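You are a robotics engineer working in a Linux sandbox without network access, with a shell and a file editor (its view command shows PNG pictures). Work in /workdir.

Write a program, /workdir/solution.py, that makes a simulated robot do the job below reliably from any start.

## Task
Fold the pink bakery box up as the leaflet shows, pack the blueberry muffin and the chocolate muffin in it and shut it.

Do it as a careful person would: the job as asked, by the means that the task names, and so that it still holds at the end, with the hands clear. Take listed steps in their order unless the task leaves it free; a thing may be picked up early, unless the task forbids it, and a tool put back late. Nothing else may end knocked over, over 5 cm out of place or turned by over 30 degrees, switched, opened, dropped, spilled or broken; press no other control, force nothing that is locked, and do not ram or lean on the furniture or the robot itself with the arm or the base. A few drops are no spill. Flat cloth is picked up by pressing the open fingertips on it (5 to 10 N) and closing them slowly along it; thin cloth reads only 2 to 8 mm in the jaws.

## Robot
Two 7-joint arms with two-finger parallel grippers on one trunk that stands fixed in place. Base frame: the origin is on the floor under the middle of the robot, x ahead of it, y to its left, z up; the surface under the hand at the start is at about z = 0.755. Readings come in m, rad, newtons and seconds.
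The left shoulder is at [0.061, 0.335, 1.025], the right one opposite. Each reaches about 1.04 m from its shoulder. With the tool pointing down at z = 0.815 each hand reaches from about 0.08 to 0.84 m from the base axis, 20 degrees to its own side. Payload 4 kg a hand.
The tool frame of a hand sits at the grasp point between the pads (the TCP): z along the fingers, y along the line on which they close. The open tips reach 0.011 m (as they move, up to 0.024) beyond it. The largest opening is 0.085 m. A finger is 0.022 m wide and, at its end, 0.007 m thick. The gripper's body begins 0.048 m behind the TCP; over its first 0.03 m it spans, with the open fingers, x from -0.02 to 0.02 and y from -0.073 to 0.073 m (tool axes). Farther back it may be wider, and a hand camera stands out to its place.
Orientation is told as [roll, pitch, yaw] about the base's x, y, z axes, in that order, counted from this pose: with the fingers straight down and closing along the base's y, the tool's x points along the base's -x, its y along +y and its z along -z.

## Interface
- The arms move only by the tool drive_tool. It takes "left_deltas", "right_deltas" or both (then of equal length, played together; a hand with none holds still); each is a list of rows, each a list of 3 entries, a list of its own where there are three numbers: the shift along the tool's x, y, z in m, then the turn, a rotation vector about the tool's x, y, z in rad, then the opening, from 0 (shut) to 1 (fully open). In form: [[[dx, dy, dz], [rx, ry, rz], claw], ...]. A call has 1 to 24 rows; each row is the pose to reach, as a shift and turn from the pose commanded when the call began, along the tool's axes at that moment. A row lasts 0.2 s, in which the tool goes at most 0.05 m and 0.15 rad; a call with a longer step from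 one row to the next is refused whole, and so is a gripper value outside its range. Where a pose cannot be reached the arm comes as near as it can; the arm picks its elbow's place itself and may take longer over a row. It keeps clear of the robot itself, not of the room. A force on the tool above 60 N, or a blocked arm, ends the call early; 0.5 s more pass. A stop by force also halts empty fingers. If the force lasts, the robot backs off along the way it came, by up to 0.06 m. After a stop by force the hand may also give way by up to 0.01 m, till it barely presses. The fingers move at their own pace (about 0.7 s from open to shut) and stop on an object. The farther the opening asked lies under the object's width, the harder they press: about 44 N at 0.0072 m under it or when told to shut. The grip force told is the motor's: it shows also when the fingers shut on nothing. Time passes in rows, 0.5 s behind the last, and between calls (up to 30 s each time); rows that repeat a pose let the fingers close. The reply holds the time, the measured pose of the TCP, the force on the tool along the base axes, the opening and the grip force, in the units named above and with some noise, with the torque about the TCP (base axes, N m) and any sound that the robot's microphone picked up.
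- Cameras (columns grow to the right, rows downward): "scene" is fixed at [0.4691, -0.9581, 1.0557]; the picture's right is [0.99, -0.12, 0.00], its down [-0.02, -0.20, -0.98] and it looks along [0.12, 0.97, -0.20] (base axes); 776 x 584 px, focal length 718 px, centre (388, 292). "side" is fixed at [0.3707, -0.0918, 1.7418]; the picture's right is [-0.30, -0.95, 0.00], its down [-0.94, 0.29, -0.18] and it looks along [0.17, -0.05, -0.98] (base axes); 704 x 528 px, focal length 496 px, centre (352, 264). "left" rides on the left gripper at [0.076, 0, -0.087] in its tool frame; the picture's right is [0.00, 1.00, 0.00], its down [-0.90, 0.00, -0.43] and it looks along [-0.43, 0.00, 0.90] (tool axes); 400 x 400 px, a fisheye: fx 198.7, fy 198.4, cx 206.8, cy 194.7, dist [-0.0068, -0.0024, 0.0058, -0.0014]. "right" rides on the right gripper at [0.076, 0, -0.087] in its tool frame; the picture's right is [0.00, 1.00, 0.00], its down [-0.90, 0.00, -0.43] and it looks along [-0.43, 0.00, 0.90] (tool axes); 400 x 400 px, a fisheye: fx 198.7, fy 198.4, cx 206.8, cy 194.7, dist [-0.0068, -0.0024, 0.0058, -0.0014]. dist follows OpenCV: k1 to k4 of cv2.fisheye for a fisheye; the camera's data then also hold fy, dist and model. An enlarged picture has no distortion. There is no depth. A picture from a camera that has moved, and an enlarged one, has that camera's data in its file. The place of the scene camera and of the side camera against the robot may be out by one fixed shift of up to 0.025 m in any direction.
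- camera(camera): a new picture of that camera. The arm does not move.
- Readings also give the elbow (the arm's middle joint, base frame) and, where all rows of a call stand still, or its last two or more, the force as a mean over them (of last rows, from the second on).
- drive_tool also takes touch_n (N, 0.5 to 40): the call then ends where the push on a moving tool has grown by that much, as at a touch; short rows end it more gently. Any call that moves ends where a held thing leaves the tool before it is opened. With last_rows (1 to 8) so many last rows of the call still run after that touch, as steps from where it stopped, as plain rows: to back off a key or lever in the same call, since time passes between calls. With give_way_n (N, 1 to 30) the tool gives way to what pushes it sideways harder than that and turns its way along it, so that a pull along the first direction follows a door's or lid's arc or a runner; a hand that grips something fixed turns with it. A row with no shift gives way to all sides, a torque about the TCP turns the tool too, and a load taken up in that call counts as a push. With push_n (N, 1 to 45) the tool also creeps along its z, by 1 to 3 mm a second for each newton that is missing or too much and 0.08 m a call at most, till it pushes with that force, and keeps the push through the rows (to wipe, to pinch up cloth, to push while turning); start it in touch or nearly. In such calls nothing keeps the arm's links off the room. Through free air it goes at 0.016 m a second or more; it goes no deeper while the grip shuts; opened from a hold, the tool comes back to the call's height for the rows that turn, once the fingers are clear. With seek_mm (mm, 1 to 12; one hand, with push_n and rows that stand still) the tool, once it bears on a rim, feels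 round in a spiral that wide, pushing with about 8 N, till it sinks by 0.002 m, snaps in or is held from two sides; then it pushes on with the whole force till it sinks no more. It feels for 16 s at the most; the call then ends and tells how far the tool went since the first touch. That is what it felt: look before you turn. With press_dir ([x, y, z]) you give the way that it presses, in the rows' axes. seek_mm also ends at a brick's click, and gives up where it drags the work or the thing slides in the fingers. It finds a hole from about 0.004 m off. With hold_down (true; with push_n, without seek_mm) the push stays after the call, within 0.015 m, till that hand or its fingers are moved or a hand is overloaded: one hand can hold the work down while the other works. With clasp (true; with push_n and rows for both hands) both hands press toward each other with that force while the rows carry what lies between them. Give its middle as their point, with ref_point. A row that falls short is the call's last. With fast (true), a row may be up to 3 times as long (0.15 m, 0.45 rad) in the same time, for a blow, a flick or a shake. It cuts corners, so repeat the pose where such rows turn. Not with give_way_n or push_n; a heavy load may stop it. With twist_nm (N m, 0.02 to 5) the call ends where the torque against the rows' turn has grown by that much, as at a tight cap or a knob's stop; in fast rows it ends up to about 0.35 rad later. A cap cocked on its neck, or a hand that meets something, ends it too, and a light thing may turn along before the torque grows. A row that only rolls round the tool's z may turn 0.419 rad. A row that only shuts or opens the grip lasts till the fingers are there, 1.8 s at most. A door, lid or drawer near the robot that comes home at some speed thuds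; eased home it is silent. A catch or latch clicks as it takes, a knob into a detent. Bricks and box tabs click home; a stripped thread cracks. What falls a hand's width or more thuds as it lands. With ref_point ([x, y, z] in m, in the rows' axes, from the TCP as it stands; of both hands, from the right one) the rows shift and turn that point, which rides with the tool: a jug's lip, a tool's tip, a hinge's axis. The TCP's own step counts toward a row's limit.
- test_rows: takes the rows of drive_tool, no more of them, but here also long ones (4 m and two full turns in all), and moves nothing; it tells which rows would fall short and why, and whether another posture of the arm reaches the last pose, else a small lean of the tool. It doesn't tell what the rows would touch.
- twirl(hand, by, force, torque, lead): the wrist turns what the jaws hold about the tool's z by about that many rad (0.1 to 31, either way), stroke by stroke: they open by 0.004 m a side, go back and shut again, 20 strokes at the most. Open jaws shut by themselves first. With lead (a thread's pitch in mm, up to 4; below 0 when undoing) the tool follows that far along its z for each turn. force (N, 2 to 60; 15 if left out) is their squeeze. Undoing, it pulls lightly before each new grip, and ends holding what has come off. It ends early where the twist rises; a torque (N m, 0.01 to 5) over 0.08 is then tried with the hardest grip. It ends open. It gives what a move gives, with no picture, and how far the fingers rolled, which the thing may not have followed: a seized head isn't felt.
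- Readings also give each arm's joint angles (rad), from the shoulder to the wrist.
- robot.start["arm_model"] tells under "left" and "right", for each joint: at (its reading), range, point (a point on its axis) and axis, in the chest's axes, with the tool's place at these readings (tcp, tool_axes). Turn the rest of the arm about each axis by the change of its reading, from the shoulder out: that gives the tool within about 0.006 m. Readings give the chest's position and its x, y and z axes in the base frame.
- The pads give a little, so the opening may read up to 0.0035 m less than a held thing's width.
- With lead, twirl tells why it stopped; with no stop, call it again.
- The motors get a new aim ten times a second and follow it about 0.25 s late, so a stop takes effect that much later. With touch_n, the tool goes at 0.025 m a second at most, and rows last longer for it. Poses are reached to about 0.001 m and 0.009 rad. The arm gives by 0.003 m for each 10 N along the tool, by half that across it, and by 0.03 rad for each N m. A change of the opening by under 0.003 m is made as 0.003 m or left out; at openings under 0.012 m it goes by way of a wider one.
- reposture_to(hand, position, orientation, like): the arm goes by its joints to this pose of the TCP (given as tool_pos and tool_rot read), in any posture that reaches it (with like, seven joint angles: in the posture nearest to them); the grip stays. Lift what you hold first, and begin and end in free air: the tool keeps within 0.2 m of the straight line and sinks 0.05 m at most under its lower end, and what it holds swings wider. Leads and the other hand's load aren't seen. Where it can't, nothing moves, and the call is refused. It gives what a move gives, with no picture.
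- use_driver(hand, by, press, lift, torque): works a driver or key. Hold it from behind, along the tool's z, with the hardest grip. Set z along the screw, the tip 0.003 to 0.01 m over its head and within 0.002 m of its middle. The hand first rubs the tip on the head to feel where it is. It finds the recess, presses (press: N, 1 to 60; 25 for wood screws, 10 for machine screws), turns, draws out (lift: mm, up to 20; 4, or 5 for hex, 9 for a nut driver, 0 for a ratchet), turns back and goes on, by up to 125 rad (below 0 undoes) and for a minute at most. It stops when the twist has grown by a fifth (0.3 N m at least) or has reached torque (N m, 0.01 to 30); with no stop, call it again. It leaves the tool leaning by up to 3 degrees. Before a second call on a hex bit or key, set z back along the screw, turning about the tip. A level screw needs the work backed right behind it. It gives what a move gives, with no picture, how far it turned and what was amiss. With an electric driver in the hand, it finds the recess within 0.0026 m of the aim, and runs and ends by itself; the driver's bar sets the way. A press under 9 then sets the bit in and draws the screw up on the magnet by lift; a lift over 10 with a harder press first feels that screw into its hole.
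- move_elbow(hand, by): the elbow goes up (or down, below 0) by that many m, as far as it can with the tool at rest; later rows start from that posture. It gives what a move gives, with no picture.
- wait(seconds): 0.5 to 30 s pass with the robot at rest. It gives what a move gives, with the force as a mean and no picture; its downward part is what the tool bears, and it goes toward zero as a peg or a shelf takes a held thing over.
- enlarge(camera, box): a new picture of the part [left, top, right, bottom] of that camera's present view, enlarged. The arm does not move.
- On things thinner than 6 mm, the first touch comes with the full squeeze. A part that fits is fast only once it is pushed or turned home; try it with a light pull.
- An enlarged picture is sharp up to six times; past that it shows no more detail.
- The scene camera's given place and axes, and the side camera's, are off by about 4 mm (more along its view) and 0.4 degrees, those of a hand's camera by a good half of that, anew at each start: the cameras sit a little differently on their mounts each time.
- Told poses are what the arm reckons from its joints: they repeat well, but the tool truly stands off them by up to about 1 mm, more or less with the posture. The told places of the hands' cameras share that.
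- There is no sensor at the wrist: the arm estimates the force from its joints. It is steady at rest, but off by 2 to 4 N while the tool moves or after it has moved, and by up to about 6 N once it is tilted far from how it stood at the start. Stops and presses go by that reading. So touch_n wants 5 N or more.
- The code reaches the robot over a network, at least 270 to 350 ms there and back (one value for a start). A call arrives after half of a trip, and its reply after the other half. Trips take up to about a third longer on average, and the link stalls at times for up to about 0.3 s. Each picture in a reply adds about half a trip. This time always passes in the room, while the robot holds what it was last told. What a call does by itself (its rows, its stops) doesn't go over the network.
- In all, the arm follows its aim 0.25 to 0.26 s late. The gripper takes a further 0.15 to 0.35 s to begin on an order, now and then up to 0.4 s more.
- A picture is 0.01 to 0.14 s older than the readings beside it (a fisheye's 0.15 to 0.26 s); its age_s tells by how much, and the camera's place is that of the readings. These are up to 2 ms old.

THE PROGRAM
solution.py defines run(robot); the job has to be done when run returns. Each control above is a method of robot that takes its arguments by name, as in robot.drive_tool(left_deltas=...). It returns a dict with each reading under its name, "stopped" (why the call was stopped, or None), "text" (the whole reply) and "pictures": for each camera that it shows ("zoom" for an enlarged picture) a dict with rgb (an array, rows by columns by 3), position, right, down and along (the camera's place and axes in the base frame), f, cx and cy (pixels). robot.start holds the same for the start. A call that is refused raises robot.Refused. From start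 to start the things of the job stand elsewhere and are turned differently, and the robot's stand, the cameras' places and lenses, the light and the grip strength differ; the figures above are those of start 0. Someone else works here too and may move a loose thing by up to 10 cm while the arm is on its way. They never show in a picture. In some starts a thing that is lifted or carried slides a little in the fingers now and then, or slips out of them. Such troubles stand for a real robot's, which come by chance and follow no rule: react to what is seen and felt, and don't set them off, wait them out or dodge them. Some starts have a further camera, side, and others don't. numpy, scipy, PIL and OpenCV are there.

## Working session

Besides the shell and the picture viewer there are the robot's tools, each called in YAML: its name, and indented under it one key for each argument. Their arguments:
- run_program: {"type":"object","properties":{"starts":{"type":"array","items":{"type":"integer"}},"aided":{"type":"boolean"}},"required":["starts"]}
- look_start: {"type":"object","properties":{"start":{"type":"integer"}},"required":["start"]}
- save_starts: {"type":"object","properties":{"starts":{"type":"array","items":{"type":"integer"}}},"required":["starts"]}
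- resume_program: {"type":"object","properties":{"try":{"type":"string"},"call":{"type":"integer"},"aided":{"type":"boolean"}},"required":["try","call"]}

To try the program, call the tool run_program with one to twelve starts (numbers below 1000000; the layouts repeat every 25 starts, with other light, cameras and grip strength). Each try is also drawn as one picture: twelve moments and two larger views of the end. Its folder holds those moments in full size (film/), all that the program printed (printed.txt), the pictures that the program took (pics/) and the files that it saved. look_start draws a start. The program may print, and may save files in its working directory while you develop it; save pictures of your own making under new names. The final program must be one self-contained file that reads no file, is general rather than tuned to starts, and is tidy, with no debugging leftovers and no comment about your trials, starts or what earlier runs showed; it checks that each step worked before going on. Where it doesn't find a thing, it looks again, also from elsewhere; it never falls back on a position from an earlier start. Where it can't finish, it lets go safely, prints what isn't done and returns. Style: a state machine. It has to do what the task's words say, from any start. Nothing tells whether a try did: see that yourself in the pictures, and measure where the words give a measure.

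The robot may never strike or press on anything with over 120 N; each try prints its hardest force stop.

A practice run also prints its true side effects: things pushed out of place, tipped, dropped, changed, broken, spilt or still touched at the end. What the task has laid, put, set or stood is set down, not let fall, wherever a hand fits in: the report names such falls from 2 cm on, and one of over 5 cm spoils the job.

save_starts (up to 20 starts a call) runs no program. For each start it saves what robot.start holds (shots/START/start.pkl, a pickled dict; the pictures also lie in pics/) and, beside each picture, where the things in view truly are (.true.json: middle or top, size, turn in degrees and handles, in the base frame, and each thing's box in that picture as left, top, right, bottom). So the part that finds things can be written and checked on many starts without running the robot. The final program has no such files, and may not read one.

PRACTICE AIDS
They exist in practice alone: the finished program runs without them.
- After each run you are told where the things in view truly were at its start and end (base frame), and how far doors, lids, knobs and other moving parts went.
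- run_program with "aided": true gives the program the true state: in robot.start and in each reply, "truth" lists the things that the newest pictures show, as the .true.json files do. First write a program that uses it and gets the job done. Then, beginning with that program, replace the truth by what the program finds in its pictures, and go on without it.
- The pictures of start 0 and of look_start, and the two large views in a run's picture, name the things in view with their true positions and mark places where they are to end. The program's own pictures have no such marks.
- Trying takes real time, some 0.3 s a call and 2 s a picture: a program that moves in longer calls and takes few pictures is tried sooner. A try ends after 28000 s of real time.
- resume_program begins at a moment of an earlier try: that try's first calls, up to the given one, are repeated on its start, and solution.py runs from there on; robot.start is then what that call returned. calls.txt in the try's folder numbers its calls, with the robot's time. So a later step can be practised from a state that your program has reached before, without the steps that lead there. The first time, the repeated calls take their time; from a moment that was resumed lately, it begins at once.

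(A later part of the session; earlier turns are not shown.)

run_program:
  starts: [28,30,31,33,36,37,41,44]
  aided: true

```text
start 28: the program ran to its end; ended at 534 s after 190 calls; force stops 0; side effects: none; picture: runs/050_start28/film.png
truly, at the start (base frame, m): pink bakery box middle [0.557, -0.212, 0.756], turned -96.0 degrees; blueberry muffin middle [0.543, 0.16, 0.787], turned 55.0 degrees; pink bakery box inside top [0.561, -0.213, 0.757], turned -96.0 degrees; chocolate muffin middle [0.625, 0.103, 0.787], turned 95.0 degrees; pink bakery box right inner wall middle [0.538, -0.384, 0.756], turned to -0.0 degrees (shut 90.0, open 0.0); pink bakery box right wall top middle [0.542, -0.352, 0.756], turned to -0.0 degrees (shut 90.0, open 0.0); pink bakery box right outer wall middle [0.545, -0.319, 0.756], turned to -0.0 degrees (shut 90.0, open 0.0); pink bakery box right front ear middle [0.475, -0.296, 0.756], turned to -0.0 degrees (shut 90.0, open 0.0); pink bakery box right back ear middle [0.619, -0.312, 0.756], turned to 0.0 degrees (shut 90.0, open 0.0); pink bakery box right lid wing middle [0.694, -0.318, 0.756], turned to 0.0 degrees (shut 90.0, open 0.0); pink bakery box front wall middle [0.483, -0.205, 0.756], turned to 0.0 degrees (shut 90.0, open 0.0); pink bakery box back wall middle [0.631, -0.22, 0.756], turned to -0.0 degrees (shut 90.0, open 0.0); pink bakery box lid middle [0.704, -0.228, 0.756], turned to -0.0 degrees (shut 90.0, open 0.0); pink bakery box left front ear middle [0.494, -0.113, 0.756], turned to -0.0 degrees (shut 90.0, open 0.0); pink bakery box left back ear middle [0.638, -0.128, 0.756], turned to 0.0 degrees (shut 90.0, open 0.0); pink bakery box tuck flap middle [0.773, -0.235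, 0.756], turned to -0.0 degrees (shut 90.0, open 0.0)
truly, at the end (base frame, m): pink bakery box right wall top middle [0.476, -0.303, 0.818], turned to 87.9 degrees (shut 90.0, open 0.0); pink bakery box left wall top middle [0.471, -0.156, 0.818], turned to 87.0 degrees (shut 90.0, open 0.0); pink bakery box right outer wall middle [0.477, -0.305, 0.787], turned to 89.6 degrees (shut 90.0, open 0.0); pink bakery box left outer wall middle [0.471, -0.154, 0.787], turned to 89.6 degrees (shut 90.0, open 0.0); pink bakery box right inner wall middle [0.476, -0.3, 0.788], turned to 91.4 degrees (shut 90.0, open 0.0); pink bakery box right lid wing middle [0.477, -0.294, 0.794], turned to 98.1 degrees (shut 90.0, open 0.0); pink bakery box left inner wall middle [0.471, -0.159, 0.788], turned to 92.3 degrees (shut 90.0, open 0.0); pink bakery box left lid wing middle [0.472, -0.164, 0.793], turned to 96.0 degrees (shut 90.0, open 0.0); pink bakery box lid middle [0.473, -0.229, 0.816], turned to 91.5 degrees (shut 90.0, open 0.0); pink bakery box front wall middle [0.43, -0.231, 0.787], turned to 89.2 degrees (shut 90.0, open 0.0); muffin board middle [0.584, 0.132, 0.761], turned -125.0 degrees; white napkin middle [0.647, -0.439, 0.595], its own corners [[0.791, -0.608, 0.597], [0.815, -0.306, 0.596], [0.512, -0.277, 0.598], [0.489, -0.578, 0.596]], 100% lying open; green napkin middle [0.648, 0.04, 0.596], its own corners [[0.804, -0.028, 0.596], [0.803, -0.024, 0.597], [0.503, -0.041, 0.597], [0.503, -0.041, 0.596]], 52% lying open
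truly, parts that move: pink bakery box right inner wall turns from 90 (shut) to 0 (open) degrees: -0 at the start, -0 to 108.1 on the way, 91.4 at the end; pink bakery box right wall top turns from 90 (shut) to 0 (open) degrees: -0 at the start, -0 to 87.9 on the way, 87.9 at the end; pink bakery box right outer wall turns from 90 (shut) to 0 (open) degrees: -0 at the start, -0 to 90.4 on the way, 89.6 at the end; pink bakery box right front ear turns from 90 (shut) to 0 (open) degrees: -0 at the start, -27.7 to 154.8 on the way, 89.3 at the end; pink bakery box right back ear turns from 90 (shut) to 0 (open) degrees: 0 at the start, -19.3 to 150.5 on the way, 89.4 at the end; pink bakery box right lid wing turns from 90 (shut) to 0 (open) degrees: 0 at the start, -0.3 to 166.9 on the way, 98.1 at the end; pink bakery box front wall turns from 90 (shut) to 0 (open) degrees: 0 at the start, 0 to 149.6 on the way, 89.2 at the end; pink bakery box back wall turns from 90 (shut) to 0 (open) degrees: -0 at the start, -0 to 146.4 on the way, 91 at the end
done None

start 30: the program ran to its end; ended at 501 s after 190 calls; force stops 0; side effects: none; picture: runs/050_start30/film.png
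truly, at the start (base frame, m): pink bakery box middle [0.549, -0.154, 0.756], turned -65.0 degrees; blueberry muffin middle [0.592, 0.144, 0.787], turned 159.0 degrees; pink bakery box inside top [0.552, -0.153, 0.757], turned -65.0 degrees; chocolate muffin middle [0.627, 0.238, 0.787], turned -161.0 degrees; muffin board middle [0.61, 0.191, 0.761], turned -21.0 degrees; pink bakery box left inner wall middle [0.475, 0.002, 0.756], turned to -0.0 degrees (shut 90.0, open 0.0); pink bakery box left wall top middle [0.489, -0.027, 0.756], turned to -0.0 degrees (shut 90.0, open 0.0); pink bakery box left back ear middle [0.575, -0.04, 0.756], turned to 0.0 degrees (shut 90.0, open 0.0); pink bakery box left lid wing middle [0.644, -0.01, 0.756], turned to 0.0 degrees (shut 90.0, open 0.0); pink bakery box left outer wall middle [0.503, -0.058, 0.756], turned to -0.0 degrees (shut 90.0, open 0.0); pink bakery box front wall middle [0.482, -0.186, 0.756], turned to 0.0 degrees (shut 90.0, open 0.0); pink bakery box left front ear middle [0.444, -0.102, 0.756], turned to -0.0 degrees (shut 90.0, open 0.0); pink bakery box right front ear middle [0.522, -0.269, 0.756], turned to -0.0 degrees (shut 90.0, open 0.0); pink bakery box right outer wall middle [0.594, -0.251, 0.756], turned to -0.0 degrees (shut 90.0, open 0.0); pink bakery box back wall middle [0.616, -0.123, 0.756], turned to -0.0 degrees (shut 90.0, open 0.0); pink bakery box lid middle [0.682, -0.092, 0.756], turned to -0.0 degrees (shut 90.0, open 0.0)
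truly, at the end (base frame, m): pink bakery box middle [0.475, -0.189, 0.756], turned -89.0 degrees; pink bakery box right wall top middle [0.476, -0.262, 0.818], turned to 88.4 degrees (shut 90.0, open 0.0); pink bakery box left wall top middle [0.474, -0.115, 0.818], turned to 87.9 degrees (shut 90.0, open 0.0); pink bakery box right outer wall middle [0.476, -0.265, 0.787], turned to 89.6 degrees (shut 90.0, open 0.0); pink bakery box left outer wall middle [0.474, -0.113, 0.787], turned to 89.6 degrees (shut 90.0, open 0.0); pink bakery box right inner wall middle [0.476, -0.26, 0.788], turned to 90.9 degrees (shut 90.0, open 0.0); pink bakery box left inner wall middle [0.474, -0.118, 0.788], turned to 91.4 degrees (shut 90.0, open 0.0); pink bakery box left lid wing middle [0.476, -0.124, 0.793], turned to 96.2 degrees (shut 90.0, open 0.0); pink bakery box right lid wing middle [0.477, -0.253, 0.793], turned to 98.4 degrees (shut 90.0, open 0.0); pink bakery box lid middle [0.475, -0.189, 0.816], turned to 91.5 degrees (shut 90.0, open 0.0); pink bakery box front wall middle [0.431, -0.189, 0.787], turned to 89.2 degrees (shut 90.0, open 0.0); pink bakery box tuck flap middle [0.433, -0.189, 0.786], turned to 88.1 degrees (shut 90.0, open 0.0); pink bakery box back wall middle [0.518, -0.188, 0.787], turned to 91.2 degrees (shut 90.0, open 0.0); muffin board middle [0.61, 0.191, 0.761], turned -21.0 degrees
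truly, parts that move: pink bakery box left inner wall turns from 90 (shut) to 0 (open) degrees: -0 at the start, -0 to 107.1 on the way, 91.4 at the end; pink bakery box left wall top turns from 90 (shut) to 0 (open) degrees: -0 at the start, -0 to 88.5 on the way, 87.9 at the end; pink bakery box left back ear turns from 90 (shut) to 0 (open) degrees: 0 at the start, -20.6 to 153.5 on the way, 89.4 at the end; pink bakery box left lid wing turns from 90 (shut) to 0 (open) degrees: 0 at the start, 0 to 163 on the way, 96.2 at the end; pink bakery box left outer wall turns from 90 (shut) to 0 (open) degrees: -0 at the start, -0 to 90.4 on the way, 89.6 at the end; pink bakery box front wall turns from 90 (shut) to 0 (open) degrees: 0 at the start, 0 to 150.2 on the way, 89.2 at the end; pink bakery box left front ear turns from 90 (shut) to 0 (open) degrees: -0 at the start, -27.7 to 155.4 on the way, 89.4 at the end; pink bakery box right front ear turns from 90 (shut) to 0 (open) degrees: -0 at the start, -27.7 to 155.2 on the way, 89.4 at the end
done None

start 31: the program ran to its end; ended at 490 s after 182 calls; force stops 0; side effects: none; picture: runs/050_start31/film.png
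truly, at the start (base frame, m): pink bakery box middle [0.509, -0.109, 0.756], turned -111.0 degrees; blueberry muffin middle [0.686, 0.186, 0.787], turned -102.0 degrees; pink bakery box inside top [0.513, -0.111, 0.757], turned -111.0 degrees; chocolate muffin middle [0.588, 0.206, 0.787], turned -62.0 degrees; pink bakery box back wall middle [0.579, -0.136, 0.756], turned to -0.0 degrees (shut 90.0, open 0.0); pink bakery box right back ear middle [0.544, -0.221, 0.756], turned to 0.0 degrees (shut 90.0, open 0.0); pink bakery box right outer wall middle [0.471, -0.209, 0.756], turned to -0.0 degrees (shut 90.0, open 0.0); pink bakery box right wall top middle [0.459, -0.24, 0.756], turned to -0.0 degrees (shut 90.0, open 0.0); pink bakery box front wall middle [0.44, -0.082, 0.756], turned to 0.0 degrees (shut 90.0, open 0.0); pink bakery box right front ear middle [0.408, -0.169, 0.756], turned to -0.0 degrees (shut 90.0, open 0.0); pink bakery box lid middle [0.647, -0.163, 0.756], turned to -0.0 degrees (shut 90.0, open 0.0); pink bakery box right lid wing middle [0.614, -0.247, 0.756], turned to 0.0 degrees (shut 90.0, open 0.0); pink bakery box right inner wall middle [0.447, -0.27, 0.756], turned to -0.0 degrees (shut 90.0, open 0.0); pink bakery box left back ear middle [0.61, -0.05, 0.756], turned to 0.0 degrees (shut 90.0, open 0.0); pink bakery box left outer wall middle [0.548, -0.01, 0.756], turned to -0.0 degrees (shut 90.0, open 0.0); pink bakery box left front ear middle [0.475, 0.003, 0.756], turned to -0.0 degrees (shut 90.0, open 0.0)
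truly, at the end (base frame, m): pink bakery box right wall top middle [0.476, -0.265, 0.818], turned to 89.1 degrees (shut 90.0, open 0.0); pink bakery box left wall top middle [0.491, -0.118, 0.818], turned to 86.6 degrees (shut 90.0, open 0.0); pink bakery box right outer wall middle [0.476, -0.267, 0.787], turned to 89.6 degrees (shut 90.0, open 0.0); pink bakery box left outer wall middle [0.491, -0.116, 0.787], turned to 89.6 degrees (shut 90.0, open 0.0); pink bakery box right inner wall middle [0.477, -0.262, 0.788], turned to 90.2 degrees (shut 90.0, open 0.0); pink bakery box left inner wall middle [0.491, -0.121, 0.788], turned to 92.7 degrees (shut 90.0, open 0.0); pink bakery box left lid wing middle [0.491, -0.127, 0.793], turned to 96.0 degrees (shut 90.0, open 0.0); pink bakery box right lid wing middle [0.478, -0.256, 0.793], turned to 97.6 degrees (shut 90.0, open 0.0); pink bakery box lid middle [0.483, -0.191, 0.816], turned to 91.5 degrees (shut 90.0, open 0.0); pink bakery box front wall middle [0.44, -0.187, 0.787], turned to 89.2 degrees (shut 90.0, open 0.0); pink bakery box tuck flap middle [0.442, -0.187, 0.786], turned to 88.1 degrees (shut 90.0, open 0.0); pink bakery box back wall middle [0.526, -0.196, 0.787], turned to 91.2 degrees (shut 90.0, open 0.0); muffin board middle [0.637, 0.196, 0.761], turned 78.0 degrees
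truly, parts that move: pink bakery box back wall turns from 90 (shut) to 0 (open) degrees: -0 at the start, -0 to 146.9 on the way, 91.2 at the end; pink bakery box right back ear turns from 90 (shut) to 0 (open) degrees: 0 at the start, -20.8 to 151.7 on the way, 89.4 at the end; pink bakery box right outer wall turns from 90 (shut) to 0 (open) degrees: -0 at the start, -0 to 90.4 on the way, 89.6 at the end; pink bakery box right wall top turns from 90 (shut) to 0 (open) degrees: -0 at the start, -0 to 89.2 on the way, 89.1 at the end; pink bakery box front wall turns from 90 (shut) to 0 (open) degrees: 0 at the start, 0 to 148.6 on the way, 89.2 at the end; pink bakery box right front ear turns from 90 (shut) to 0 (open) degrees: -0 at the start, -25.7 to 155.5 on the way, 89.3 at the end; pink bakery box lid turns from 90 (shut) to 0 (open) degrees: -0 at the start, -1.3 to 91.5 on the way, 91.5 at the end; pink bakery box right lid wing turns from 90 (shut) to 0 (open) degrees: 0 at the start, -0.4 to 166.1 on the way, 97.6 at the end
done None

start 33: the program ran to its end; ended at 554 s after 219 calls; force stops 0; side effects: none; picture: runs/050_start33/film.png
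truly, at the start (base frame, m): pink bakery box middle [0.499, -0.185, 0.756], turned -68.0 degrees; blueberry muffin middle [0.565, 0.231, 0.787], turned 43.0 degrees; pink bakery box inside top [0.503, -0.184, 0.757], turned -68.0 degrees; chocolate muffin middle [0.633, 0.158, 0.787], turned 83.0 degrees; pink bakery box front wall middle [0.43, -0.213, 0.756], turned to 0.0 degrees (shut 90.0, open 0.0); pink bakery box left front ear middle [0.397, -0.127, 0.756], turned to -0.0 degrees (shut 90.0, open 0.0); pink bakery box left outer wall middle [0.459, -0.086, 0.756], turned to -0.0 degrees (shut 90.0, open 0.0); pink bakery box left wall top middle [0.447, -0.055, 0.756], turned to -0.0 degrees (shut 90.0, open 0.0); pink bakery box right front ear middle [0.466, -0.298, 0.756], turned to -0.0 degrees (shut 90.0, open 0.0); pink bakery box back wall middle [0.568, -0.158, 0.756], turned to -0.0 degrees (shut 90.0, open 0.0); pink bakery box left back ear middle [0.532, -0.073, 0.756], turned to 0.0 degrees (shut 90.0, open 0.0); pink bakery box left inner wall middle [0.435, -0.025, 0.756], turned to -0.0 degrees (shut 90.0, open 0.0); pink bakery box right outer wall middle [0.539, -0.285, 0.756], turned to -0.0 degrees (shut 90.0, open 0.0); pink bakery box right wall top middle [0.551, -0.316, 0.756], turned to -0.0 degrees (shut 90.0, open 0.0); pink bakery box right back ear middle [0.601, -0.244, 0.756], turned to 0.0 degrees (shut 90.0, open 0.0); muffin board middle [0.599, 0.194, 0.761], turned -137.0 degrees
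truly, at the end (base frame, m): pink bakery box middle [0.415, -0.186, 0.756], turned -87.0 degrees; pink bakery box right wall top middle [0.418, -0.26, 0.818], turned to 87.7 degrees (shut 90.0, open 0.0); pink bakery box left wall top middle [0.411, -0.113, 0.818], turned to 87.1 degrees (shut 90.0, open 0.0); pink bakery box right outer wall middle [0.418, -0.262, 0.787], turned to 89.6 degrees (shut 90.0, open 0.0); pink bakery box left outer wall middle [0.411, -0.11, 0.787], turned to 89.6 degrees (shut 90.0, open 0.0); pink bakery box right inner wall middle [0.418, -0.257, 0.788], turned to 91.6 degrees (shut 90.0, open 0.0); pink bakery box left inner wall middle [0.411, -0.116, 0.788], turned to 92.2 degrees (shut 90.0, open 0.0); pink bakery box right lid wing middle [0.419, -0.25, 0.794], turned to 99.4 degrees (shut 90.0, open 0.0); pink bakery box left lid wing middle [0.413, -0.121, 0.793], turned to 96.6 degrees (shut 90.0, open 0.0); pink bakery box lid middle [0.415, -0.186, 0.816], turned to 91.5 degrees (shut 90.0, open 0.0); pink bakery box front wall middle [0.371, -0.188, 0.787], turned to 89.2 degrees (shut 90.0, open 0.0); pink bakery box back wall middle [0.457, -0.184, 0.787], turned to 91.2 degrees (shut 90.0, open 0.0); muffin board middle [0.599, 0.194, 0.761], turned -137.0 degrees
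truly, parts that move: pink bakery box front wall turns from 90 (shut) to 0 (open) degrees: 0 at the start, 0 to 150.6 on the way, 89.2 at the end; pink bakery box left front ear turns from 90 (shut) to 0 (open) degrees: -0 at the start, -28.4 to 153.2 on the way, 89.3 at the end; pink bakery box left outer wall turns from 90 (shut) to 0 (open) degrees: -0 at the start, -0 to 90.4 on the way, 89.6 at the end; pink bakery box left wall top turns from 90 (shut) to 0 (open) degrees: -0 at the start, -0 to 87.8 on the way, 87.1 at the end; pink bakery box right front ear turns from 90 (shut) to 0 (open) degrees: -0 at the start, -28.4 to 157.2 on the way, 89.3 at the end; pink bakery box back wall turns from 90 (shut) to 0 (open) degrees: -0 at the start, -0 to 146.7 on the way, 91.2 at the end; pink bakery box left back ear turns from 90 (shut) to 0 (open) degrees: 0 at the start, -20.3 to 152.3 on the way, 89.4 at the end; pink bakery box left inner wall turns from 90 (shut) to 0 (open) degrees: -0 at the start, -0 to 106.3 on the way, 92.2 at the end
done None

start 36: the program ran to its end; ended at 547 s after 204 calls; force stops 0; side effects: none; picture: runs/050_start36/film.png
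truly, at the start (base frame, m): pink bakery box middle [0.492, -0.184, 0.756], turned -79.0 degrees; blueberry muffin middle [0.472, 0.19, 0.787], turned 81.0 degrees; pink bakery box inside top [0.496, -0.183, 0.757], turned -79.0 degrees; chocolate muffin middle [0.57, 0.174, 0.787], turned 121.0 degrees; pink bakery box right outer wall middle [0.513, -0.289, 0.756], turned to -0.0 degrees (shut 90.0, open 0.0); pink bakery box front wall middle [0.42, -0.198, 0.756], turned to 0.0 degrees (shut 90.0, open 0.0); pink bakery box right front ear middle [0.439, -0.288, 0.756], turned to -0.0 degrees (shut 90.0, open 0.0); pink bakery box back wall middle [0.566, -0.169, 0.756], turned to -0.0 degrees (shut 90.0, open 0.0); pink bakery box right back ear middle [0.581, -0.26, 0.756], turned to 0.0 degrees (shut 90.0, open 0.0); pink bakery box right wall top middle [0.52, -0.321, 0.756], turned to -0.0 degrees (shut 90.0, open 0.0); pink bakery box right inner wall middle [0.526, -0.353, 0.756], turned to -0.0 degrees (shut 90.0, open 0.0); pink bakery box left outer wall middle [0.472, -0.079, 0.756], turned to -0.0 degrees (shut 90.0, open 0.0); pink bakery box left front ear middle [0.403, -0.107, 0.756], turned to -0.0 degrees (shut 90.0, open 0.0); pink bakery box left back ear middle [0.546, -0.079, 0.756], turned to 0.0 degrees (shut 90.0, open 0.0); pink bakery box lid middle [0.638, -0.155, 0.756], turned to -0.0 degrees (shut 90.0, open 0.0); pink bakery box right lid wing middle [0.655, -0.244, 0.756], turned to 0.0 degrees (shut 90.0, open 0.0)
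truly, at the end (base frame, m): pink bakery box middle [0.481, -0.221, 0.756], turned -110.0 degrees; blueberry muffin middle [0.485, -0.253, 0.777], turned -6.0 degrees; pink bakery box right wall top middle [0.455, -0.29, 0.818], turned to 88.6 degrees (shut 90.0, open 0.0); pink bakery box right lid wing middle [0.454, -0.28, 0.825], turned to 96.1 degrees (shut 90.0, open 0.0); pink bakery box right outer wall middle [0.454, -0.292, 0.787], turned to 89.6 degrees (shut 90.0, open 0.0); pink bakery box right inner wall middle [0.456, -0.287, 0.788], turned to 90.8 degrees (shut 90.0, open 0.0); pink bakery box left wall top middle [0.507, -0.152, 0.818], turned to 86.0 degrees (shut 90.0, open 0.0); pink bakery box left lid wing middle [0.499, -0.158, 0.825], turned to 95.9 degrees (shut 90.0, open 0.0); pink bakery box tuck flap middle [0.432, -0.203, 0.865], turned to 44.4 degrees (shut 90.0, open 0.0); pink bakery box left outer wall middle [0.507, -0.15, 0.787], turned to 89.6 degrees (shut 90.0, open 0.0); pink bakery box lid middle [0.489, -0.224, 0.843], turned to 52.5 degrees (shut 90.0, open 0.0); pink bakery box front wall middle [0.44, -0.206, 0.787], turned to 90.7 degrees (shut 90.0, open 0.0); pink bakery box back wall middle [0.521, -0.236, 0.787], turned to 90.6 degrees (shut 90.0, open 0.0); muffin board middle [0.521, 0.182, 0.761], turned -99.0 degrees; bakery box leaflet middle [0.841, -0.154, 0.888], turned -90.0 degrees
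truly, parts that move: pink bakery box right outer wall turns from 90 (shut) to 0 (open) degrees: -0 at the start, -0 to 90.4 on the way, 89.6 at the end; pink bakery box front wall turns from 90 (shut) to 0 (open) degrees: 0 at the start, 0 to 149.9 on the way, 90.7 at the end; pink bakery box right front ear turns from 90 (shut) to 0 (open) degrees: -0 at the start, -27.7 to 155.1 on the way, 89.4 at the end; pink bakery box back wall turns from 90 (shut) to 0 (open) degrees: -0 at the start, -0 to 146.1 on the way, 90.6 at the end; pink bakery box right back ear turns from 90 (shut) to 0 (open) degrees: 0 at the start, -18.3 to 151 on the way, 89.4 at the end; pink bakery box right wall top turns from 90 (shut) to 0 (open) degrees: -0 at the start, -0 to 88.6 on the way, 88.6 at the end; pink bakery box right inner wall turns from 90 (shut) to 0 (open) degrees: -0 at the start, -0 to 107.2 on the way, 90.8 at the end; pink bakery box left outer wall turns from 90 (shut) to 0 (open) degrees: -0 at the start, -0 to 90.4 on the way, 89.6 at the end
not done: ('fold_far_flaps',)

start 37: the program ran to its end; ended at 505 s after 182 calls; force stops 0; side effects: none; picture: runs/050_start37/film.png
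truly, at the start (base frame, m): pink bakery box middle [0.498, -0.123, 0.756], turned -74.0 degrees; blueberry muffin middle [0.558, 0.152, 0.787], turned -133.0 degrees; pink bakery box inside top [0.502, -0.122, 0.757], turned -74.0 degrees; chocolate muffin middle [0.485, 0.22, 0.787], turned -93.0 degrees; muffin board middle [0.521, 0.186, 0.761], turned 47.0 degrees; pink bakery box front wall middle [0.427, -0.144, 0.756], turned to 0.0 degrees (shut 90.0, open 0.0); pink bakery box right front ear middle [0.453, -0.232, 0.756], turned to -0.0 degrees (shut 90.0, open 0.0); pink bakery box right outer wall middle [0.527, -0.226, 0.756], turned to -0.0 degrees (shut 90.0, open 0.0); pink bakery box left front ear middle [0.403, -0.055, 0.756], turned to -0.0 degrees (shut 90.0, open 0.0); pink bakery box right wall top middle [0.536, -0.258, 0.756], turned to -0.0 degrees (shut 90.0, open 0.0); pink bakery box left inner wall middle [0.451, 0.043, 0.756], turned to -0.0 degrees (shut 90.0, open 0.0); pink bakery box right inner wall middle [0.545, -0.29, 0.756], turned to -0.0 degrees (shut 90.0, open 0.0); pink bakery box back wall middle [0.57, -0.103, 0.756], turned to -0.0 degrees (shut 90.0, open 0.0); pink bakery box left outer wall middle [0.469, -0.02, 0.756], turned to -0.0 degrees (shut 90.0, open 0.0); pink bakery box right back ear middle [0.593, -0.192, 0.756], turned to 0.0 degrees (shut 90.0, open 0.0); pink bakery box left wall top middle [0.46, 0.012, 0.756], turned to -0.0 degrees (shut 90.0, open 0.0)
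truly, at the end (base frame, m): pink bakery box middle [0.424, -0.188, 0.756], turned -90.0 degrees; pink bakery box right wall top middle [0.424, -0.262, 0.818], turned to 88.9 degrees (shut 90.0, open 0.0); pink bakery box left wall top middle [0.424, -0.114, 0.818], turned to 87.6 degrees (shut 90.0, open 0.0); pink bakery box right outer wall middle [0.424, -0.264, 0.787], turned to 89.6 degrees (shut 90.0, open 0.0); pink bakery box right front ear middle [0.399, -0.261, 0.785], turned to 89.3 degrees (shut 90.0, open 0.0); pink bakery box left outer wall middle [0.424, -0.112, 0.787], turned to 89.6 degrees (shut 90.0, open 0.0); pink bakery box right inner wall middle [0.424, -0.259, 0.788], turned to 90.4 degrees (shut 90.0, open 0.0); pink bakery box right lid wing middle [0.425, -0.252, 0.794], turned to 98.7 degrees (shut 90.0, open 0.0); pink bakery box left inner wall middle [0.424, -0.117, 0.788], turned to 91.7 degrees (shut 90.0, open 0.0); pink bakery box left lid wing middle [0.425, -0.122, 0.793], turned to 95.1 degrees (shut 90.0, open 0.0); pink bakery box lid middle [0.424, -0.188, 0.816], turned to 91.5 degrees (shut 90.0, open 0.0); pink bakery box front wall middle [0.38, -0.188, 0.787], turned to 89.2 degrees (shut 90.0, open 0.0); pink bakery box tuck flap middle [0.382, -0.188, 0.786], turned to 88.1 degrees (shut 90.0, open 0.0); pink bakery box back wall middle [0.467, -0.188, 0.787], turned to 91.2 degrees (shut 90.0, open 0.0); muffin board middle [0.521, 0.186, 0.761], turned 47.0 degrees
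truly, parts that move: pink bakery box front wall turns from 90 (shut) to 0 (open) degrees: 0 at the start, 0 to 150.4 on the way, 89.2 at the end; pink bakery box right front ear turns from 90 (shut) to 0 (open) degrees: -0 at the start, -27.7 to 155.8 on the way, 89.3 at the end; pink bakery box right outer wall turns from 90 (shut) to 0 (open) degrees: -0 at the start, -0 to 90.4 on the way, 89.6 at the end; pink bakery box left front ear turns from 90 (shut) to 0 (open) degrees: -0 at the start, -27.7 to 154 on the way, 89.3 at the end; pink bakery box right wall top turns from 90 (shut) to 0 (open) degrees: -0 at the start, -0 to 88.9 on the way, 88.9 at the end; pink bakery box left inner wall turns from 90 (shut) to 0 (open) degrees: -0 at the start, -0 to 105.6 on the way, 91.7 at the end; pink bakery box right inner wall turns from 90 (shut) to 0 (open) degrees: -0 at the start, -0 to 107.5 on the way, 90.4 at the end; pink bakery box back wall turns from 90 (shut) to 0 (open) degrees: -0 at the start, -0 to 146.9 on the way, 91.2 at the end
done None

start 41: the program ran to its end; ended at 529 s after 196 calls; force stops 0; side effects: none; picture: runs/050_start41/film.png
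truly, at the start (base frame, m): pink bakery box middle [0.501, -0.112, 0.756], turned -78.0 degrees; blueberry muffin middle [0.53, 0.237, 0.787], turned -38.0 degrees; pink bakery box inside top [0.505, -0.111, 0.757], turned -78.0 degrees; chocolate muffin middle [0.468, 0.158, 0.788], turned 2.0 degrees; muffin board middle [0.499, 0.197, 0.762], turned 142.0 degrees; pink bakery box front wall middle [0.429, -0.127, 0.756], turned to -0.0 degrees (shut 90.0, open 0.0); pink bakery box right front ear middle [0.449, -0.217, 0.756], turned to -0.0 degrees (shut 90.0, open 0.0); pink bakery box left inner wall middle [0.465, 0.057, 0.756], turned to -0.1 degrees (shut 90.0, open 0.0); pink bakery box right outer wall middle [0.523, -0.216, 0.756], turned to -0.0 degrees (shut 90.0, open 0.0); pink bakery box left wall top middle [0.472, 0.025, 0.756], turned to -0.1 degrees (shut 90.0, open 0.0); pink bakery box right wall top middle [0.53, -0.249, 0.756], turned to 0.0 degrees (shut 90.0, open 0.0); pink bakery box left front ear middle [0.411, -0.037, 0.756], turned to -0.0 degrees (shut 90.0, open 0.0); pink bakery box right inner wall middle [0.537, -0.281, 0.756], turned to 0.0 degrees (shut 90.0, open 0.0); pink bakery box right back ear middle [0.591, -0.187, 0.756], turned to 0.0 degrees (shut 90.0, open 0.0); pink bakery box back wall middle [0.574, -0.096, 0.756], turned to 0.0 degrees (shut 90.0, open 0.0); pink bakery box left outer wall middle [0.479, -0.007, 0.756], turned to 0.1 degrees (shut 90.0, open 0.0)
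truly, at the end (base frame, m): pink bakery box left wall top middle [0.412, -0.115, 0.818], turned to 87.6 degrees (shut 90.0, open 0.0); pink bakery box right wall top middle [0.419, -0.262, 0.818], turned to 90.4 degrees (shut 90.0, open 0.0); pink bakery box left outer wall middle [0.412, -0.113, 0.787], turned to 89.6 degrees (shut 90.0, open 0.0); pink bakery box right outer wall middle [0.419, -0.264, 0.787], turned to 89.6 degrees (shut 90.0, open 0.0); pink bakery box left inner wall middle [0.412, -0.118, 0.788], turned to 91.7 degrees (shut 90.0, open 0.0); pink bakery box left lid wing middle [0.413, -0.123, 0.793], turned to 94.5 degrees (shut 90.0, open 0.0); pink bakery box right inner wall middle [0.419, -0.259, 0.788], turned to 89.0 degrees (shut 90.0, open 0.0); pink bakery box right lid wing middle [0.42, -0.253, 0.793], turned to 97.6 degrees (shut 90.0, open 0.0); pink bakery box lid middle [0.415, -0.189, 0.816], turned to 91.5 degrees (shut 90.0, open 0.0); pink bakery box front wall middle [0.371, -0.191, 0.787], turned to 89.2 degrees (shut 90.0, open 0.0); pink bakery box tuck flap middle [0.373, -0.191, 0.786], turned to 88.1 degrees (shut 90.0, open 0.0); pink bakery box back wall middle [0.458, -0.186, 0.787], turned to 91.2 degrees (shut 90.0, open 0.0); muffin board middle [0.499, 0.197, 0.761], turned 142.0 degrees
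truly, parts that move: pink bakery box front wall turns from 90 (shut) to 0 (open) degrees: -0 at the start, -0 to 151.8 on the way, 89.2 at the end; pink bakery box right front ear turns from 90 (shut) to 0 (open) degrees: -0 at the start, -34.2 to 154.6 on the way, 89.3 at the end; pink bakery box left inner wall turns from 90 (shut) to 0 (open) degrees: -0.1 at the start, -0.1 to 106.3 on the way, 91.7 at the end; pink bakery box right outer wall turns from 90 (shut) to 0 (open) degrees: -0 at the start, -0 to 90.4 on the way, 89.6 at the end; pink bakery box left wall top turns from 90 (shut) to 0 (open) degrees: -0.1 at the start, -0.1 to 88.5 on the way, 87.6 at the end; pink bakery box right wall top turns from 90 (shut) to 0 (open) degrees: 0 at the start, 0 to 92.7 on the way, 90.4 at the end; pink bakery box left front ear turns from 90 (shut) to 0 (open) degrees: -0 at the start, -34.2 to 153.7 on the way, 89.3 at the end; pink bakery box right inner wall turns from 90 (shut) to 0 (open) degrees: 0 at the start, 0 to 104.3 on the way, 89 at the end
done None

start 44: the program ran to its end; ended at 533 s after 220 calls; force stops 0; side effects: muffin blueberry broken; muffin chocolate broken; picture: runs/050_start44/film.png
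truly, at the start (base frame, m): pink bakery box middle [0.474, -0.151, 0.756], turned -80.0 degrees; blueberry muffin middle [0.53, 0.133, 0.787], turned 84.0 degrees; pink bakery box inside top [0.478, -0.15, 0.757], turned -80.0 degrees; chocolate muffin middle [0.629, 0.122, 0.787], turned 124.0 degrees; muffin board middle [0.579, 0.128, 0.761], turned -96.0 degrees; pink bakery box right outer wall middle [0.493, -0.256, 0.756], turned to -0.0 degrees (shut 90.0, open 0.0); pink bakery box right back ear middle [0.562, -0.229, 0.756], turned to 0.0 degrees (shut 90.0, open 0.0); pink bakery box right wall top middle [0.499, -0.289, 0.756], turned to -0.0 degrees (shut 90.0, open 0.0); pink bakery box right front ear middle [0.419, -0.254, 0.756], turned to -0.0 degrees (shut 90.0, open 0.0); pink bakery box back wall middle [0.548, -0.138, 0.756], turned to -0.0 degrees (shut 90.0, open 0.0); pink bakery box right inner wall middle [0.505, -0.321, 0.756], turned to -0.0 degrees (shut 90.0, open 0.0); pink bakery box front wall middle [0.401, -0.164, 0.756], turned to -0.0 degrees (shut 90.0, open 0.0); pink bakery box left inner wall middle [0.444, 0.02, 0.756], turned to -0.0 degrees (shut 90.0, open 0.0); pink bakery box right lid wing middle [0.636, -0.214, 0.756], turned to 0.0 degrees (shut 90.0, open 0.0); pink bakery box left wall top middle [0.45, -0.013, 0.756], turned to -0.0 degrees (shut 90.0, open 0.0); pink bakery box lid middle [0.62, -0.125, 0.756], turned to -0.0 degrees (shut 90.0, open 0.0)
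truly, at the end (base frame, m): pink bakery box middle [0.475, -0.204, 0.756], turned -90.0 degrees; pink bakery box left wall top middle [0.476, -0.13, 0.818], turned to 87.5 degrees (shut 90.0, open 0.0); pink bakery box right wall top middle [0.475, -0.277, 0.818], turned to 87.8 degrees (shut 90.0, open 0.0); pink bakery box left outer wall middle [0.476, -0.128, 0.787], turned to 89.6 degrees (shut 90.0, open 0.0); pink bakery box right outer wall middle [0.475, -0.28, 0.787], turned to 89.6 degrees (shut 90.0, open 0.0); pink bakery box left inner wall middle [0.476, -0.133, 0.788], turned to 91.8 degrees (shut 90.0, open 0.0); pink bakery box right inner wall middle [0.475, -0.274, 0.788], turned to 91.6 degrees (shut 90.0, open 0.0); pink bakery box left lid wing middle [0.477, -0.139, 0.793], turned to 96.3 degrees (shut 90.0, open 0.0); pink bakery box lid middle [0.475, -0.204, 0.816], turned to 91.5 degrees (shut 90.0, open 0.0); pink bakery box front wall middle [0.432, -0.203, 0.787], turned to 89.2 degrees (shut 90.0, open 0.0); muffin board middle [0.579, 0.128, 0.761], turned -96.0 degrees
truly, parts that move: pink bakery box right outer wall turns from 90 (shut) to 0 (open) degrees: -0 at the start, -0 to 90.4 on the way, 89.6 at the end; pink bakery box right back ear turns from 90 (shut) to 0 (open) degrees: 0 at the start, -19.4 to 151.1 on the way, 89.4 at the end; pink bakery box right wall top turns from 90 (shut) to 0 (open) degrees: -0 at the start, -0 to 87.8 on the way, 87.8 at the end; pink bakery box right front ear turns from 90 (shut) to 0 (open) degrees: -0 at the start, -28.3 to 156.6 on the way, 89.3 at the end; pink bakery box back wall turns from 90 (shut) to 0 (open) degrees: -0 at the start, -0 to 146.4 on the way, 91 at the end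; pink bakery box right inner wall turns from 90 (shut) to 0 (open) degrees: -0 at the start, -0 to 107.2 on the way, 91.6 at the end; pink bakery box front wall turns from 90 (shut) to 0 (open) degrees: -0 at the start, -0 to 150.6 on the way, 89.2 at the end; pink bakery box left inner wall turns from 90 (shut) to 0 (open) degrees: -0 at the start, -0 to 107.3 on the way, 91.8 at the end
done None
```

```bash
cd /workdir; for s in 36 44; do echo == $s; cut -c1-200 runs/050_start$s/log.txt; done; for s in 28 30 31 33 37 41; do echo == $s; grep -v -E 'TXT|reposture' runs/050_start$s/log.txt | sed -n '/fold_ears 1/,$p' | cut -c1-160; done
```

```text
== 36
    {'blue': [472, 190, 767, 0], 'choc': [570, 174, 767, 0]}
[9] t=10 survey [ 492. -184.  -79.] [0. 0.] 
[15] t=22 place [ 416. -188.  -89.] [-2.   8.1] 
[21] t=33 place [ 409. -189.  -89.] [-1.   1.1] 
   reposture 28 left [-0.464, 0.935, -1.26, 2.173, 0.894, 0.222, 0.3]
[31] t=66 lift_lid [ 408.8 -189.1  -89. ] [ 0.1 -0.2] flo=31 bac=31
[42] t=104 fold_back [ 409. -188.  -88.] [-1.1  0.2] flo=0 bac=84 lbe=-6 rbe=-6
   reposture 49 left [-0.454, 0.902, -1.237, 2.194, 0.923, 0.185, 0.239]
[52] t=134 fold_front [ 413. -187.  -91.] [-0.9  4. ] fro=88 lfe=-12 rfe=-12
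[64] t=175 fold_ears -1 [ 413. -187.  -91.] [0. 0.] fro=80 bac=78 lfe=93 lbe=88
[76] t=217 fold_ears 1 [ 414. -187.  -91.] [-0.  1.] bac=74 rfe=91 rbe=89
[84] t=237 lean_back [ 412. -187.  -91.] [ 0. -2.] fro=88 bac=62
  TXT 95 ['heard: click']
[102] t=290 fold_side 1 [ 410. -187.  -91.] [ 0. -2.] fro=90 bac=64 rfe=89 ro=90 rt=89 ri=91
  TXT 113 ['heard: click']
[120] t=343 fold_side -1 [ 411. -187.  -91.] [-0.  1.] lfe=89 lo=90 lt=87 li=92
[134] t=370 pack blueberry muffin [ 412. -187.  -91.] [-0.  1.] 
    {'blue': [28, 13, 2, 0]}
[148] t=396 pack chocolate muffin [ 412. -187.  -91.] [0. 0.] 
    {'choc': [-29, 15, 2, 0]}
[167] t=452 fold_far_flaps [ 418. -186.  -91.] [-1.1  6. ] bac=90 tuc=63 lw=96
    {'blue': [28, 13, 2, 0], 'choc': [-28, 16, 2, 0]}
[178] t=483 fold_near_wing [ 419. -186.  -91.] [-0.  1.] rw=96
STOP 183 stopped in row 1 (left hand): the held thing left the tool; the commanded pose is now the measured one
  TXT 183 ['stopped in row 1 (left hand): the held thing left the tool; the commanded pose is now the measured one']
[190] t=514 shut [ 423. -184.  -95.] [-2.1  4. ] bac=91 lid=52 tuc=39
    {'choc': [-29, 13, 2, 0]}
fold_far_flaps: the side wall is not between the fingers
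[197] t=530 fold_far_flaps [ 452. -197. -102.] [10.4 30. ] 
    {'blue': [29, 14, 2, 0], 'choc': [-33, 14, 2, 0]}
fold_far_flaps: the side wall is not between the fingers
[204] t=545 fold_far_flaps [ 481. -221. -110.] [17.4 33.4] tuc=44
    {'blue': [29, 15, 2, 0], 'choc': [-33, 14, 2, 0]}
not done: ('fold_far_flaps',)
== 44
    {'blue': [530, 133, 767, 0], 'choc': [629, 122, 767, 0]}
[9] t=9 survey [ 474. -151.  -80.] [0. 0.] 
[15] t=20 place [ 465. -208.  -88.] [-0.   7.4] 
[24] t=45 lift_lid [ 464.8 -208.2  -88. ] [ 0.2 -0.2] flo=31 bac=31
   reposture 33 left [-0.414, 1.021, -1.272, 2.005, 0.871, 0.339, 0.356]
[36] t=86 fold_back [ 466. -207.  -87.] [-1.2  1.3] flo=0 bac=84 lid=2 lbe=-7 rbe=-7
[45] t=112 fold_front [ 469. -206.  -89.] [-0.8  3. ] fro=88 lfe=-13 rfe=-13
[57] t=152 fold_ears -1 [ 469. -205.  -89.] [-1.  0.] fro=81 bac=78 lfe=90 lbe=90
[69] t=190 fold_ears 1 [ 470. -205.  -89.] [0. 1.] fro=80 rfe=92 rbe=89
[77] t=210 lean_back [ 469. -206.  -89.] [ 1. -1.] fro=89 bac=63
  TXT 88 ['heard: click']
[95] t=257 fold_side 1 [ 468. -206.  -89.] [-0. -1.] rfe=89 ro=90 rt=88 ri=92
  TXT 106 ['heard: click']
[113] t=305 fold_side -1 [ 467. -205.  -89.] [-1. -1.] lo=90 lt=88 li=91
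STOP 119 stopped in row 4 (left hand): the held thing left the tool; the commanded pose is now the measured one
  TXT 119 ['stopped in row 4 (left hand): the held thing left the tool; the commanded pose is now the measured one']
STOP 121 stopped in row 4 (left hand): the held thing left the tool; the commanded pose is now the measured one
  TXT 121 ['stopped in row 4 (left hand): the held thing left the tool; the commanded pose is now the measured one']
STOP 123 stopped in row 4 (left hand): the held thing left the tool; the commanded pose is now the measured one
  TXT 123 ['stopped in row 4 (left hand): the held thing left the tool; the commanded pose is now the measured one']
pack: the muffin is not between the fingers
[130] t=332 pack blueberry muffin [ 467. -205.  -89.] [0. 0.] 
STOP 138 stopped in row 4 (left hand): the held thing left the tool; the commanded pose is now the measured one
  TXT 138 ['stopped in row 4 (left hand): the held thing left the tool; the commanded pose is now the measured one']
pack: the muffin is not between the fingers
[145] t=355 pack blueberry muffin [ 467. -205.  -89.] [0. 0.] 
[161] t=384 pack blueberry muffin [ 468. -205.  -89.] [0. 1.] 
    {'blue': [29, 15, 2, 0]}
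STOP 167 stopped in row 4 (left hand): the held thing left the tool; the commanded pose is now the measured one
  TXT 167 ['stopped in row 4 (left hand): the held thing left the tool; the commanded pose is now the measured one']
STOP 169 stopped in row 4 (left hand): the held thing left the tool; the commanded pose is now the measured one
  TXT 169 ['stopped in row 4 (left hand): the held thing left the tool; the commanded pose is now the measured one']
STOP 170 stopped in row 1 (left hand): the held thing left the tool; the commanded pose is now the measured one
  TXT 170 ['stopped in row 1 (left hand): the held thing left the tool; the commanded pose is now the measured one']
[179] t=419 pack chocolate muffin [ 469. -205.  -90.] [0. 1.] 
    {'choc': [-29, 17, 2, 0]}
[198] t=474 fold_far_flaps [ 473. -204.  -90.] [-1.  4.] bac=90 tuc=63 lw=96
    {'blue': [29, 16, 2, 0], 'choc': [-29, 17, 2, 0]}
[209] t=503 fold_near_wing [ 473. -204.  -90.] [0. 0.] rw=96
[220] t=531 shut [ 475. -204.  -90.] [0. 2.] bac=91 lid=92 tuc=88
done None
== 28
[75] t=235 fold_ears 1 [ 468. -227.  -90.] [0. 0.] rfe=91 rbe=88
[83] t=254 lean_back [ 468. -228.  -90.] [ 1. -0.] fro=88 bac=63
[101] t=302 fold_side 1 [ 467. -228.  -90.] [-0. -1.] fro=90 bac=65 ro=90 rt=88 ri=91
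[119] t=356 fold_side -1 [ 466. -227.  -90.] [-1. -1.] lfe=89 lbe=89 lo=90 lt=88 li=91
STOP 124 stopped in row 4 (left hand): the held thing left the tool; the commanded pose is now the measured one
STOP 126 stopped in row 4 (left hand): the held thing left the tool; the commanded pose is now the measured one
[135] t=389 pack chocolate muffin [ 469. -227.  -90.] [0. 3.] 
    {'choc': [28, 12, 2, 0]}
[149] t=416 pack blueberry muffin [ 469. -227.  -90.] [0. 0.] bac=63
    {'blue': [-29, 15, 2, 0]}
[168] t=472 fold_far_flaps [ 473. -227.  -90.] [0. 4.] bac=89 tuc=64 lw=96
    {'blue': [-29, 15, 2, 0], 'choc': [28, 12, 2, 0]}
[179] t=502 fold_near_wing [ 473. -227.  -90.] [0. 0.] rw=98
[190] t=532 shut [ 474. -229.  -88.] [2. 1.] bac=91 lid=92 tuc=88
done None
== 30
[68] t=193 fold_ears 1 [ 468. -188.  -89.] [1. 1.] bac=76 rfe=90 rbe=88
[76] t=212 lean_back [ 467. -187.  -89.] [-1. -1.] fro=89 bac=63
[94] t=259 fold_side 1 [ 467. -188.  -89.] [ 1. -0.] bac=65 ro=90 rt=74 ri=104
[104] t=284 latch 1 [ 466. -188.  -89.] [-0. -1.] rt=88 ri=91
[122] t=331 fold_side -1 [ 465. -187.  -89.] [-1. -1.] lfe=89 lo=90 lt=88 li=91
[135] t=356 pack blueberry muffin [ 467. -188.  -89.] [1. 2.] 
    {'blue': [28, 15, 2, 0]}
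[149] t=384 pack chocolate muffin [ 468. -187.  -89.] [-1.  1.] 
    {'choc': [-29, 16, 2, 0]}
[168] t=441 fold_far_flaps [ 472. -187.  -89.] [0.1 4. ] bac=90 tuc=62 lw=96
    {'blue': [28, 15, 2, 0], 'choc': [-29, 16, 2, 0]}
[179] t=471 fold_near_wing [ 472. -188.  -89.] [ 1. -0.] rw=99
[190] t=500 shut [ 475. -189.  -89.] [1.1 3. ] bac=91 lid=92 tuc=88
    {'choc': [-29, 16, 2, 0]}
done None
== 31
[69] t=196 fold_ears 1 [ 476. -189.  -95.] [1.  0.1] rfe=91 rbe=89
[77] t=215 lean_back [ 476. -188.  -95.] [-1.  -0.1] fro=88 bac=63
[95] t=264 fold_side 1 [ 476. -188.  -95.] [0. 0.] fro=90 bac=65 ro=90 rt=89 ri=90
[113] t=318 fold_side -1 [ 475. -193.  -95.] [ 5.1 -0.6] lo=90 lt=88 li=91
[127] t=346 pack chocolate muffin [ 477. -193.  -95.] [-0.2  2. ] 
    {'choc': [28, 12, 2, 0]}
[141] t=374 pack blueberry muffin [ 478. -192.  -96.] [-1.1  0.9] 
    {'blue': [-29, 15, 2, 0]}
[160] t=429 fold_far_flaps [ 482. -192.  -96.] [-0.4  4. ] bac=89 tuc=64 lw=96
    {'blue': [-30, 16, 2, 0], 'choc': [28, 13, 2, 0]}
[171] t=460 fold_near_wing [ 482. -191.  -96.] [-1.  -0.1] rw=98
[182] t=488 shut [ 484. -191.  -96.] [-0.2  2. ] bac=91 lid=92 tuc=88
done None
== 33
[76] t=219 fold_ears 1 [ 412. -187.  -88.] [0. 1.] rfe=92 rbe=90
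[84] t=238 lean_back [ 411. -188.  -88.] [ 1. -1.] fro=89 bac=63
[102] t=287 fold_side 1 [ 410. -187.  -88.] [-1. -1.] bac=65 rfe=89 ro=90 rt=88 ri=92
[120] t=335 fold_side -1 [ 409. -188.  -88.] [ 1. -1.] lo=90 lt=88 li=92
STOP 126 stopped in row 4 (left hand): the held thing left the tool; the commanded pose is now the measured one
[135] t=364 pack chocolate muffin [ 411. -187.  -88.] [-0.9  2. ] 
    {'choc': [28, 13, 2, 0]}
STOP 140 stopped in row 4 (left hand): the held thing left the tool; the commanded pose is now the measured one
STOP 142 stopped in row 2 (left hand): the held thing left the tool; the commanded pose is now the measured one
pack: stopped in row 2 (left hand): the held thing left the tool; the commanded pose is now the measured one
[148] t=384 pack blueberry muffin [ 411. -187.  -88.] [0. 0.] 
STOP 153 stopped in row 4 (left hand): the held thing left the tool; the commanded pose is now the measured one
STOP 156 stopped in row 3 (left hand): the held thing left the tool; the commanded pose is now the measured one
pack: stopped in row 3 (left hand): the held thing left the tool; the commanded pose is now the measured one
[162] t=409 pack blueberry muffin [ 411. -187.  -88.] [0. 0.] 
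STOP 168 stopped in row 4 (left hand): the held thing left the tool; the commanded pose is now the measured one
STOP 169 stopped in row 1 (left hand): the held thing left the tool; the commanded pose is now the measured one
[178] t=440 pack blueberry muffin [ 411. -187.  -88.] [0. 0.] 
    {'blue': [-29, 15, 2, 0]}
[197] t=495 fold_far_flaps [ 414. -186.  -88.] [-0.9  3. ] bac=89 tuc=64 lw=97
    {'blue': [-30, 16, 2, 0], 'choc': [28, 13, 2, 0]}
[208] t=525 fold_near_wing [ 413. -186.  -88.] [-0. -1.] rw=100
[219] t=553 shut [ 415. -186.  -87.] [0.1 2. ] lid=92 tuc=88
done None
== 37
[70] t=217 fold_ears 1 [ 419. -186.  -89.] [0. 0.] fro=79 rfe=91 rbe=89
[78] t=236 lean_back [ 418. -186.  -89.] [-0. -1.] fro=89 bac=63
[96] t=284 fold_side 1 [ 417. -186.  -89.] [-0. -1.] bac=65 rfe=89 ro=90 rt=89 ri=90
[114] t=332 fold_side -1 [ 416. -187.  -89.] [ 1. -1.] lo=90 lt=88 li=91
[127] t=358 pack blueberry muffin [ 418. -187.  -89.] [0. 2.] 
    {'blue': [28, 15, 2, 0]}
[141] t=386 pack chocolate muffin [ 419. -187.  -90.] [0. 1.] 
    {'choc': [-31, 13, 2, 0]}
[160] t=443 fold_far_flaps [ 423. -186.  -90.] [-1.  4.] bac=89 tuc=63 lw=95
    {'blue': [27, 14, 2, 0], 'choc': [-32, 13, 2, 0]}
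[171] t=475 fold_near_wing [ 422. -186.  -90.] [-0. -1.] rw=99
[182] t=503 shut [ 424. -188.  -90.] [2. 2.] bac=91 lid=92 tuc=88
done None
== 41
[82] t=232 fold_ears 1 [ 410. -189.  -89.] [0. 0.] rfe=91 rbe=89
[90] t=251 lean_back [ 410. -188.  -89.] [-1.  0.] fro=90 bac=63
[108] t=300 fold_side 1 [ 409. -189.  -89.] [ 1. -1.] bac=65 rfe=89 ro=90 rt=93 ri=87
[126] t=350 fold_side -1 [ 409. -189.  -89.] [0. 0.] lo=90 lt=88 li=91
[140] t=377 pack chocolate muffin [ 410. -189.  -89.] [0. 1.] bac=63
    {'choc': [28, 15, 2, 0]}
[155] t=407 pack blueberry muffin [ 410. -189.  -89.] [0. 0.] 
    {'blue': [-30, 17, 2, 0]}
[174] t=465 fold_far_flaps [ 414. -189.  -89.] [0.1 4. ] bac=89 tuc=64 lw=95 rt=90 ri=89
    {'blue': [-31, 16, 2, 0], 'choc': [27, 15, 2, 0]}
[185] t=498 fold_near_wing [ 414. -189.  -89.] [0. 0.] rw=98
[196] t=527 shut [ 415. -189.  -87.] [0. 1.] bac=91 lid=92 tuc=88
done None
```

```bash
cd /workdir; ls runs/050_start44 | head -50; sed -n 113,180p runs/050_start44/calls.txt | cut -c1-260
```

```text
calls.txt
ck_113.pkl
ck_130.pkl
ck_145.pkl
ck_15.pkl
ck_161.pkl
ck_179.pkl
ck_198.pkl
ck_209.pkl
ck_220.pkl
ck_24.pkl
ck_36.pkl
ck_45.pkl
ck_57.pkl
ck_69.pkl
ck_77.pkl
ck_9.pkl
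ck_95.pkl
film
film.png
joints.txt
log.txt
look_005.pkl
look_009.pkl
look_015.pkl
look_024.pkl
look_036.pkl
look_045.pkl
look_057.pkl
look_069.pkl
look_077.pkl
look_095.pkl
look_113.pkl
look_115.pkl
look_130.pkl
look_132.pkl
look_145.pkl
look_147.pkl
look_161.pkl
look_163.pkl
look_179.pkl
look_198.pkl
look_209.pkl
look_220.pkl
pics
printed.txt
solution.py
113 306.1 s camera
114 309.0 s drive_tool
115 309.3 s camera
116 310.9 s drive_tool
117 313.1 s drive_tool
118 314.8 s drive_tool
119 316.8 s drive_tool
120 317.8 s drive_tool
121 320.0 s drive_tool
122 321.0 s drive_tool
123 323.4 s drive_tool
124 324.4 s drive_tool
125 326.6 s drive_tool
126 328.7 s drive_tool
127 331.6 s drive_tool
128 331.9 s camera
129 332.4 s camera
130 332.9 s camera
131 336.0 s drive_tool
132 336.3 s camera
133 338.0 s drive_tool
134 340.2 s drive_tool
135 341.9 s drive_tool
136 343.5 s drive_tool
137 345.1 s drive_tool
138 347.2 s drive_tool
139 348.2 s drive_tool
140 350.3 s drive_tool
141 352.3 s drive_tool
142 355.1 s drive_tool
143 355.4 s camera
144 355.9 s camera
145 356.3 s camera
146 359.4 s drive_tool
147 359.7 s camera
148 361.3 s drive_tool
149 363.3 s drive_tool
150 364.9 s drive_tool
151 366.5 s drive_tool
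152 368.1 s drive_tool
153 370.0 s drive_tool
154 371.4 s drive_tool
155 377.0 s drive_tool
156 378.8 s drive_tool
157 381.6 s drive_tool
158 384.4 s drive_tool
159 384.7 s camera
160 385.2 s camera
161 385.6 s camera
162 388.6 s drive_tool
163 388.9 s camera
164 391.2 s drive_tool
165 393.5 s drive_tool
166 395.5 s drive_tool
167 397.7 s drive_tool
168 398.7 s drive_tool
169 400.9 s drive_tool
170 402.2 s drive_tool
171 404.0 s drive_tool
172 405.4 s drive_tool
173 411.8 s drive_tool
174 413.3 s drive_tool
175 416.9 s drive_tool
176 419.0 s drive_tool
177 419.3 s camera
178 419.8 s camera
179 420.2 s camera
180 425.8 s drive_tool
```

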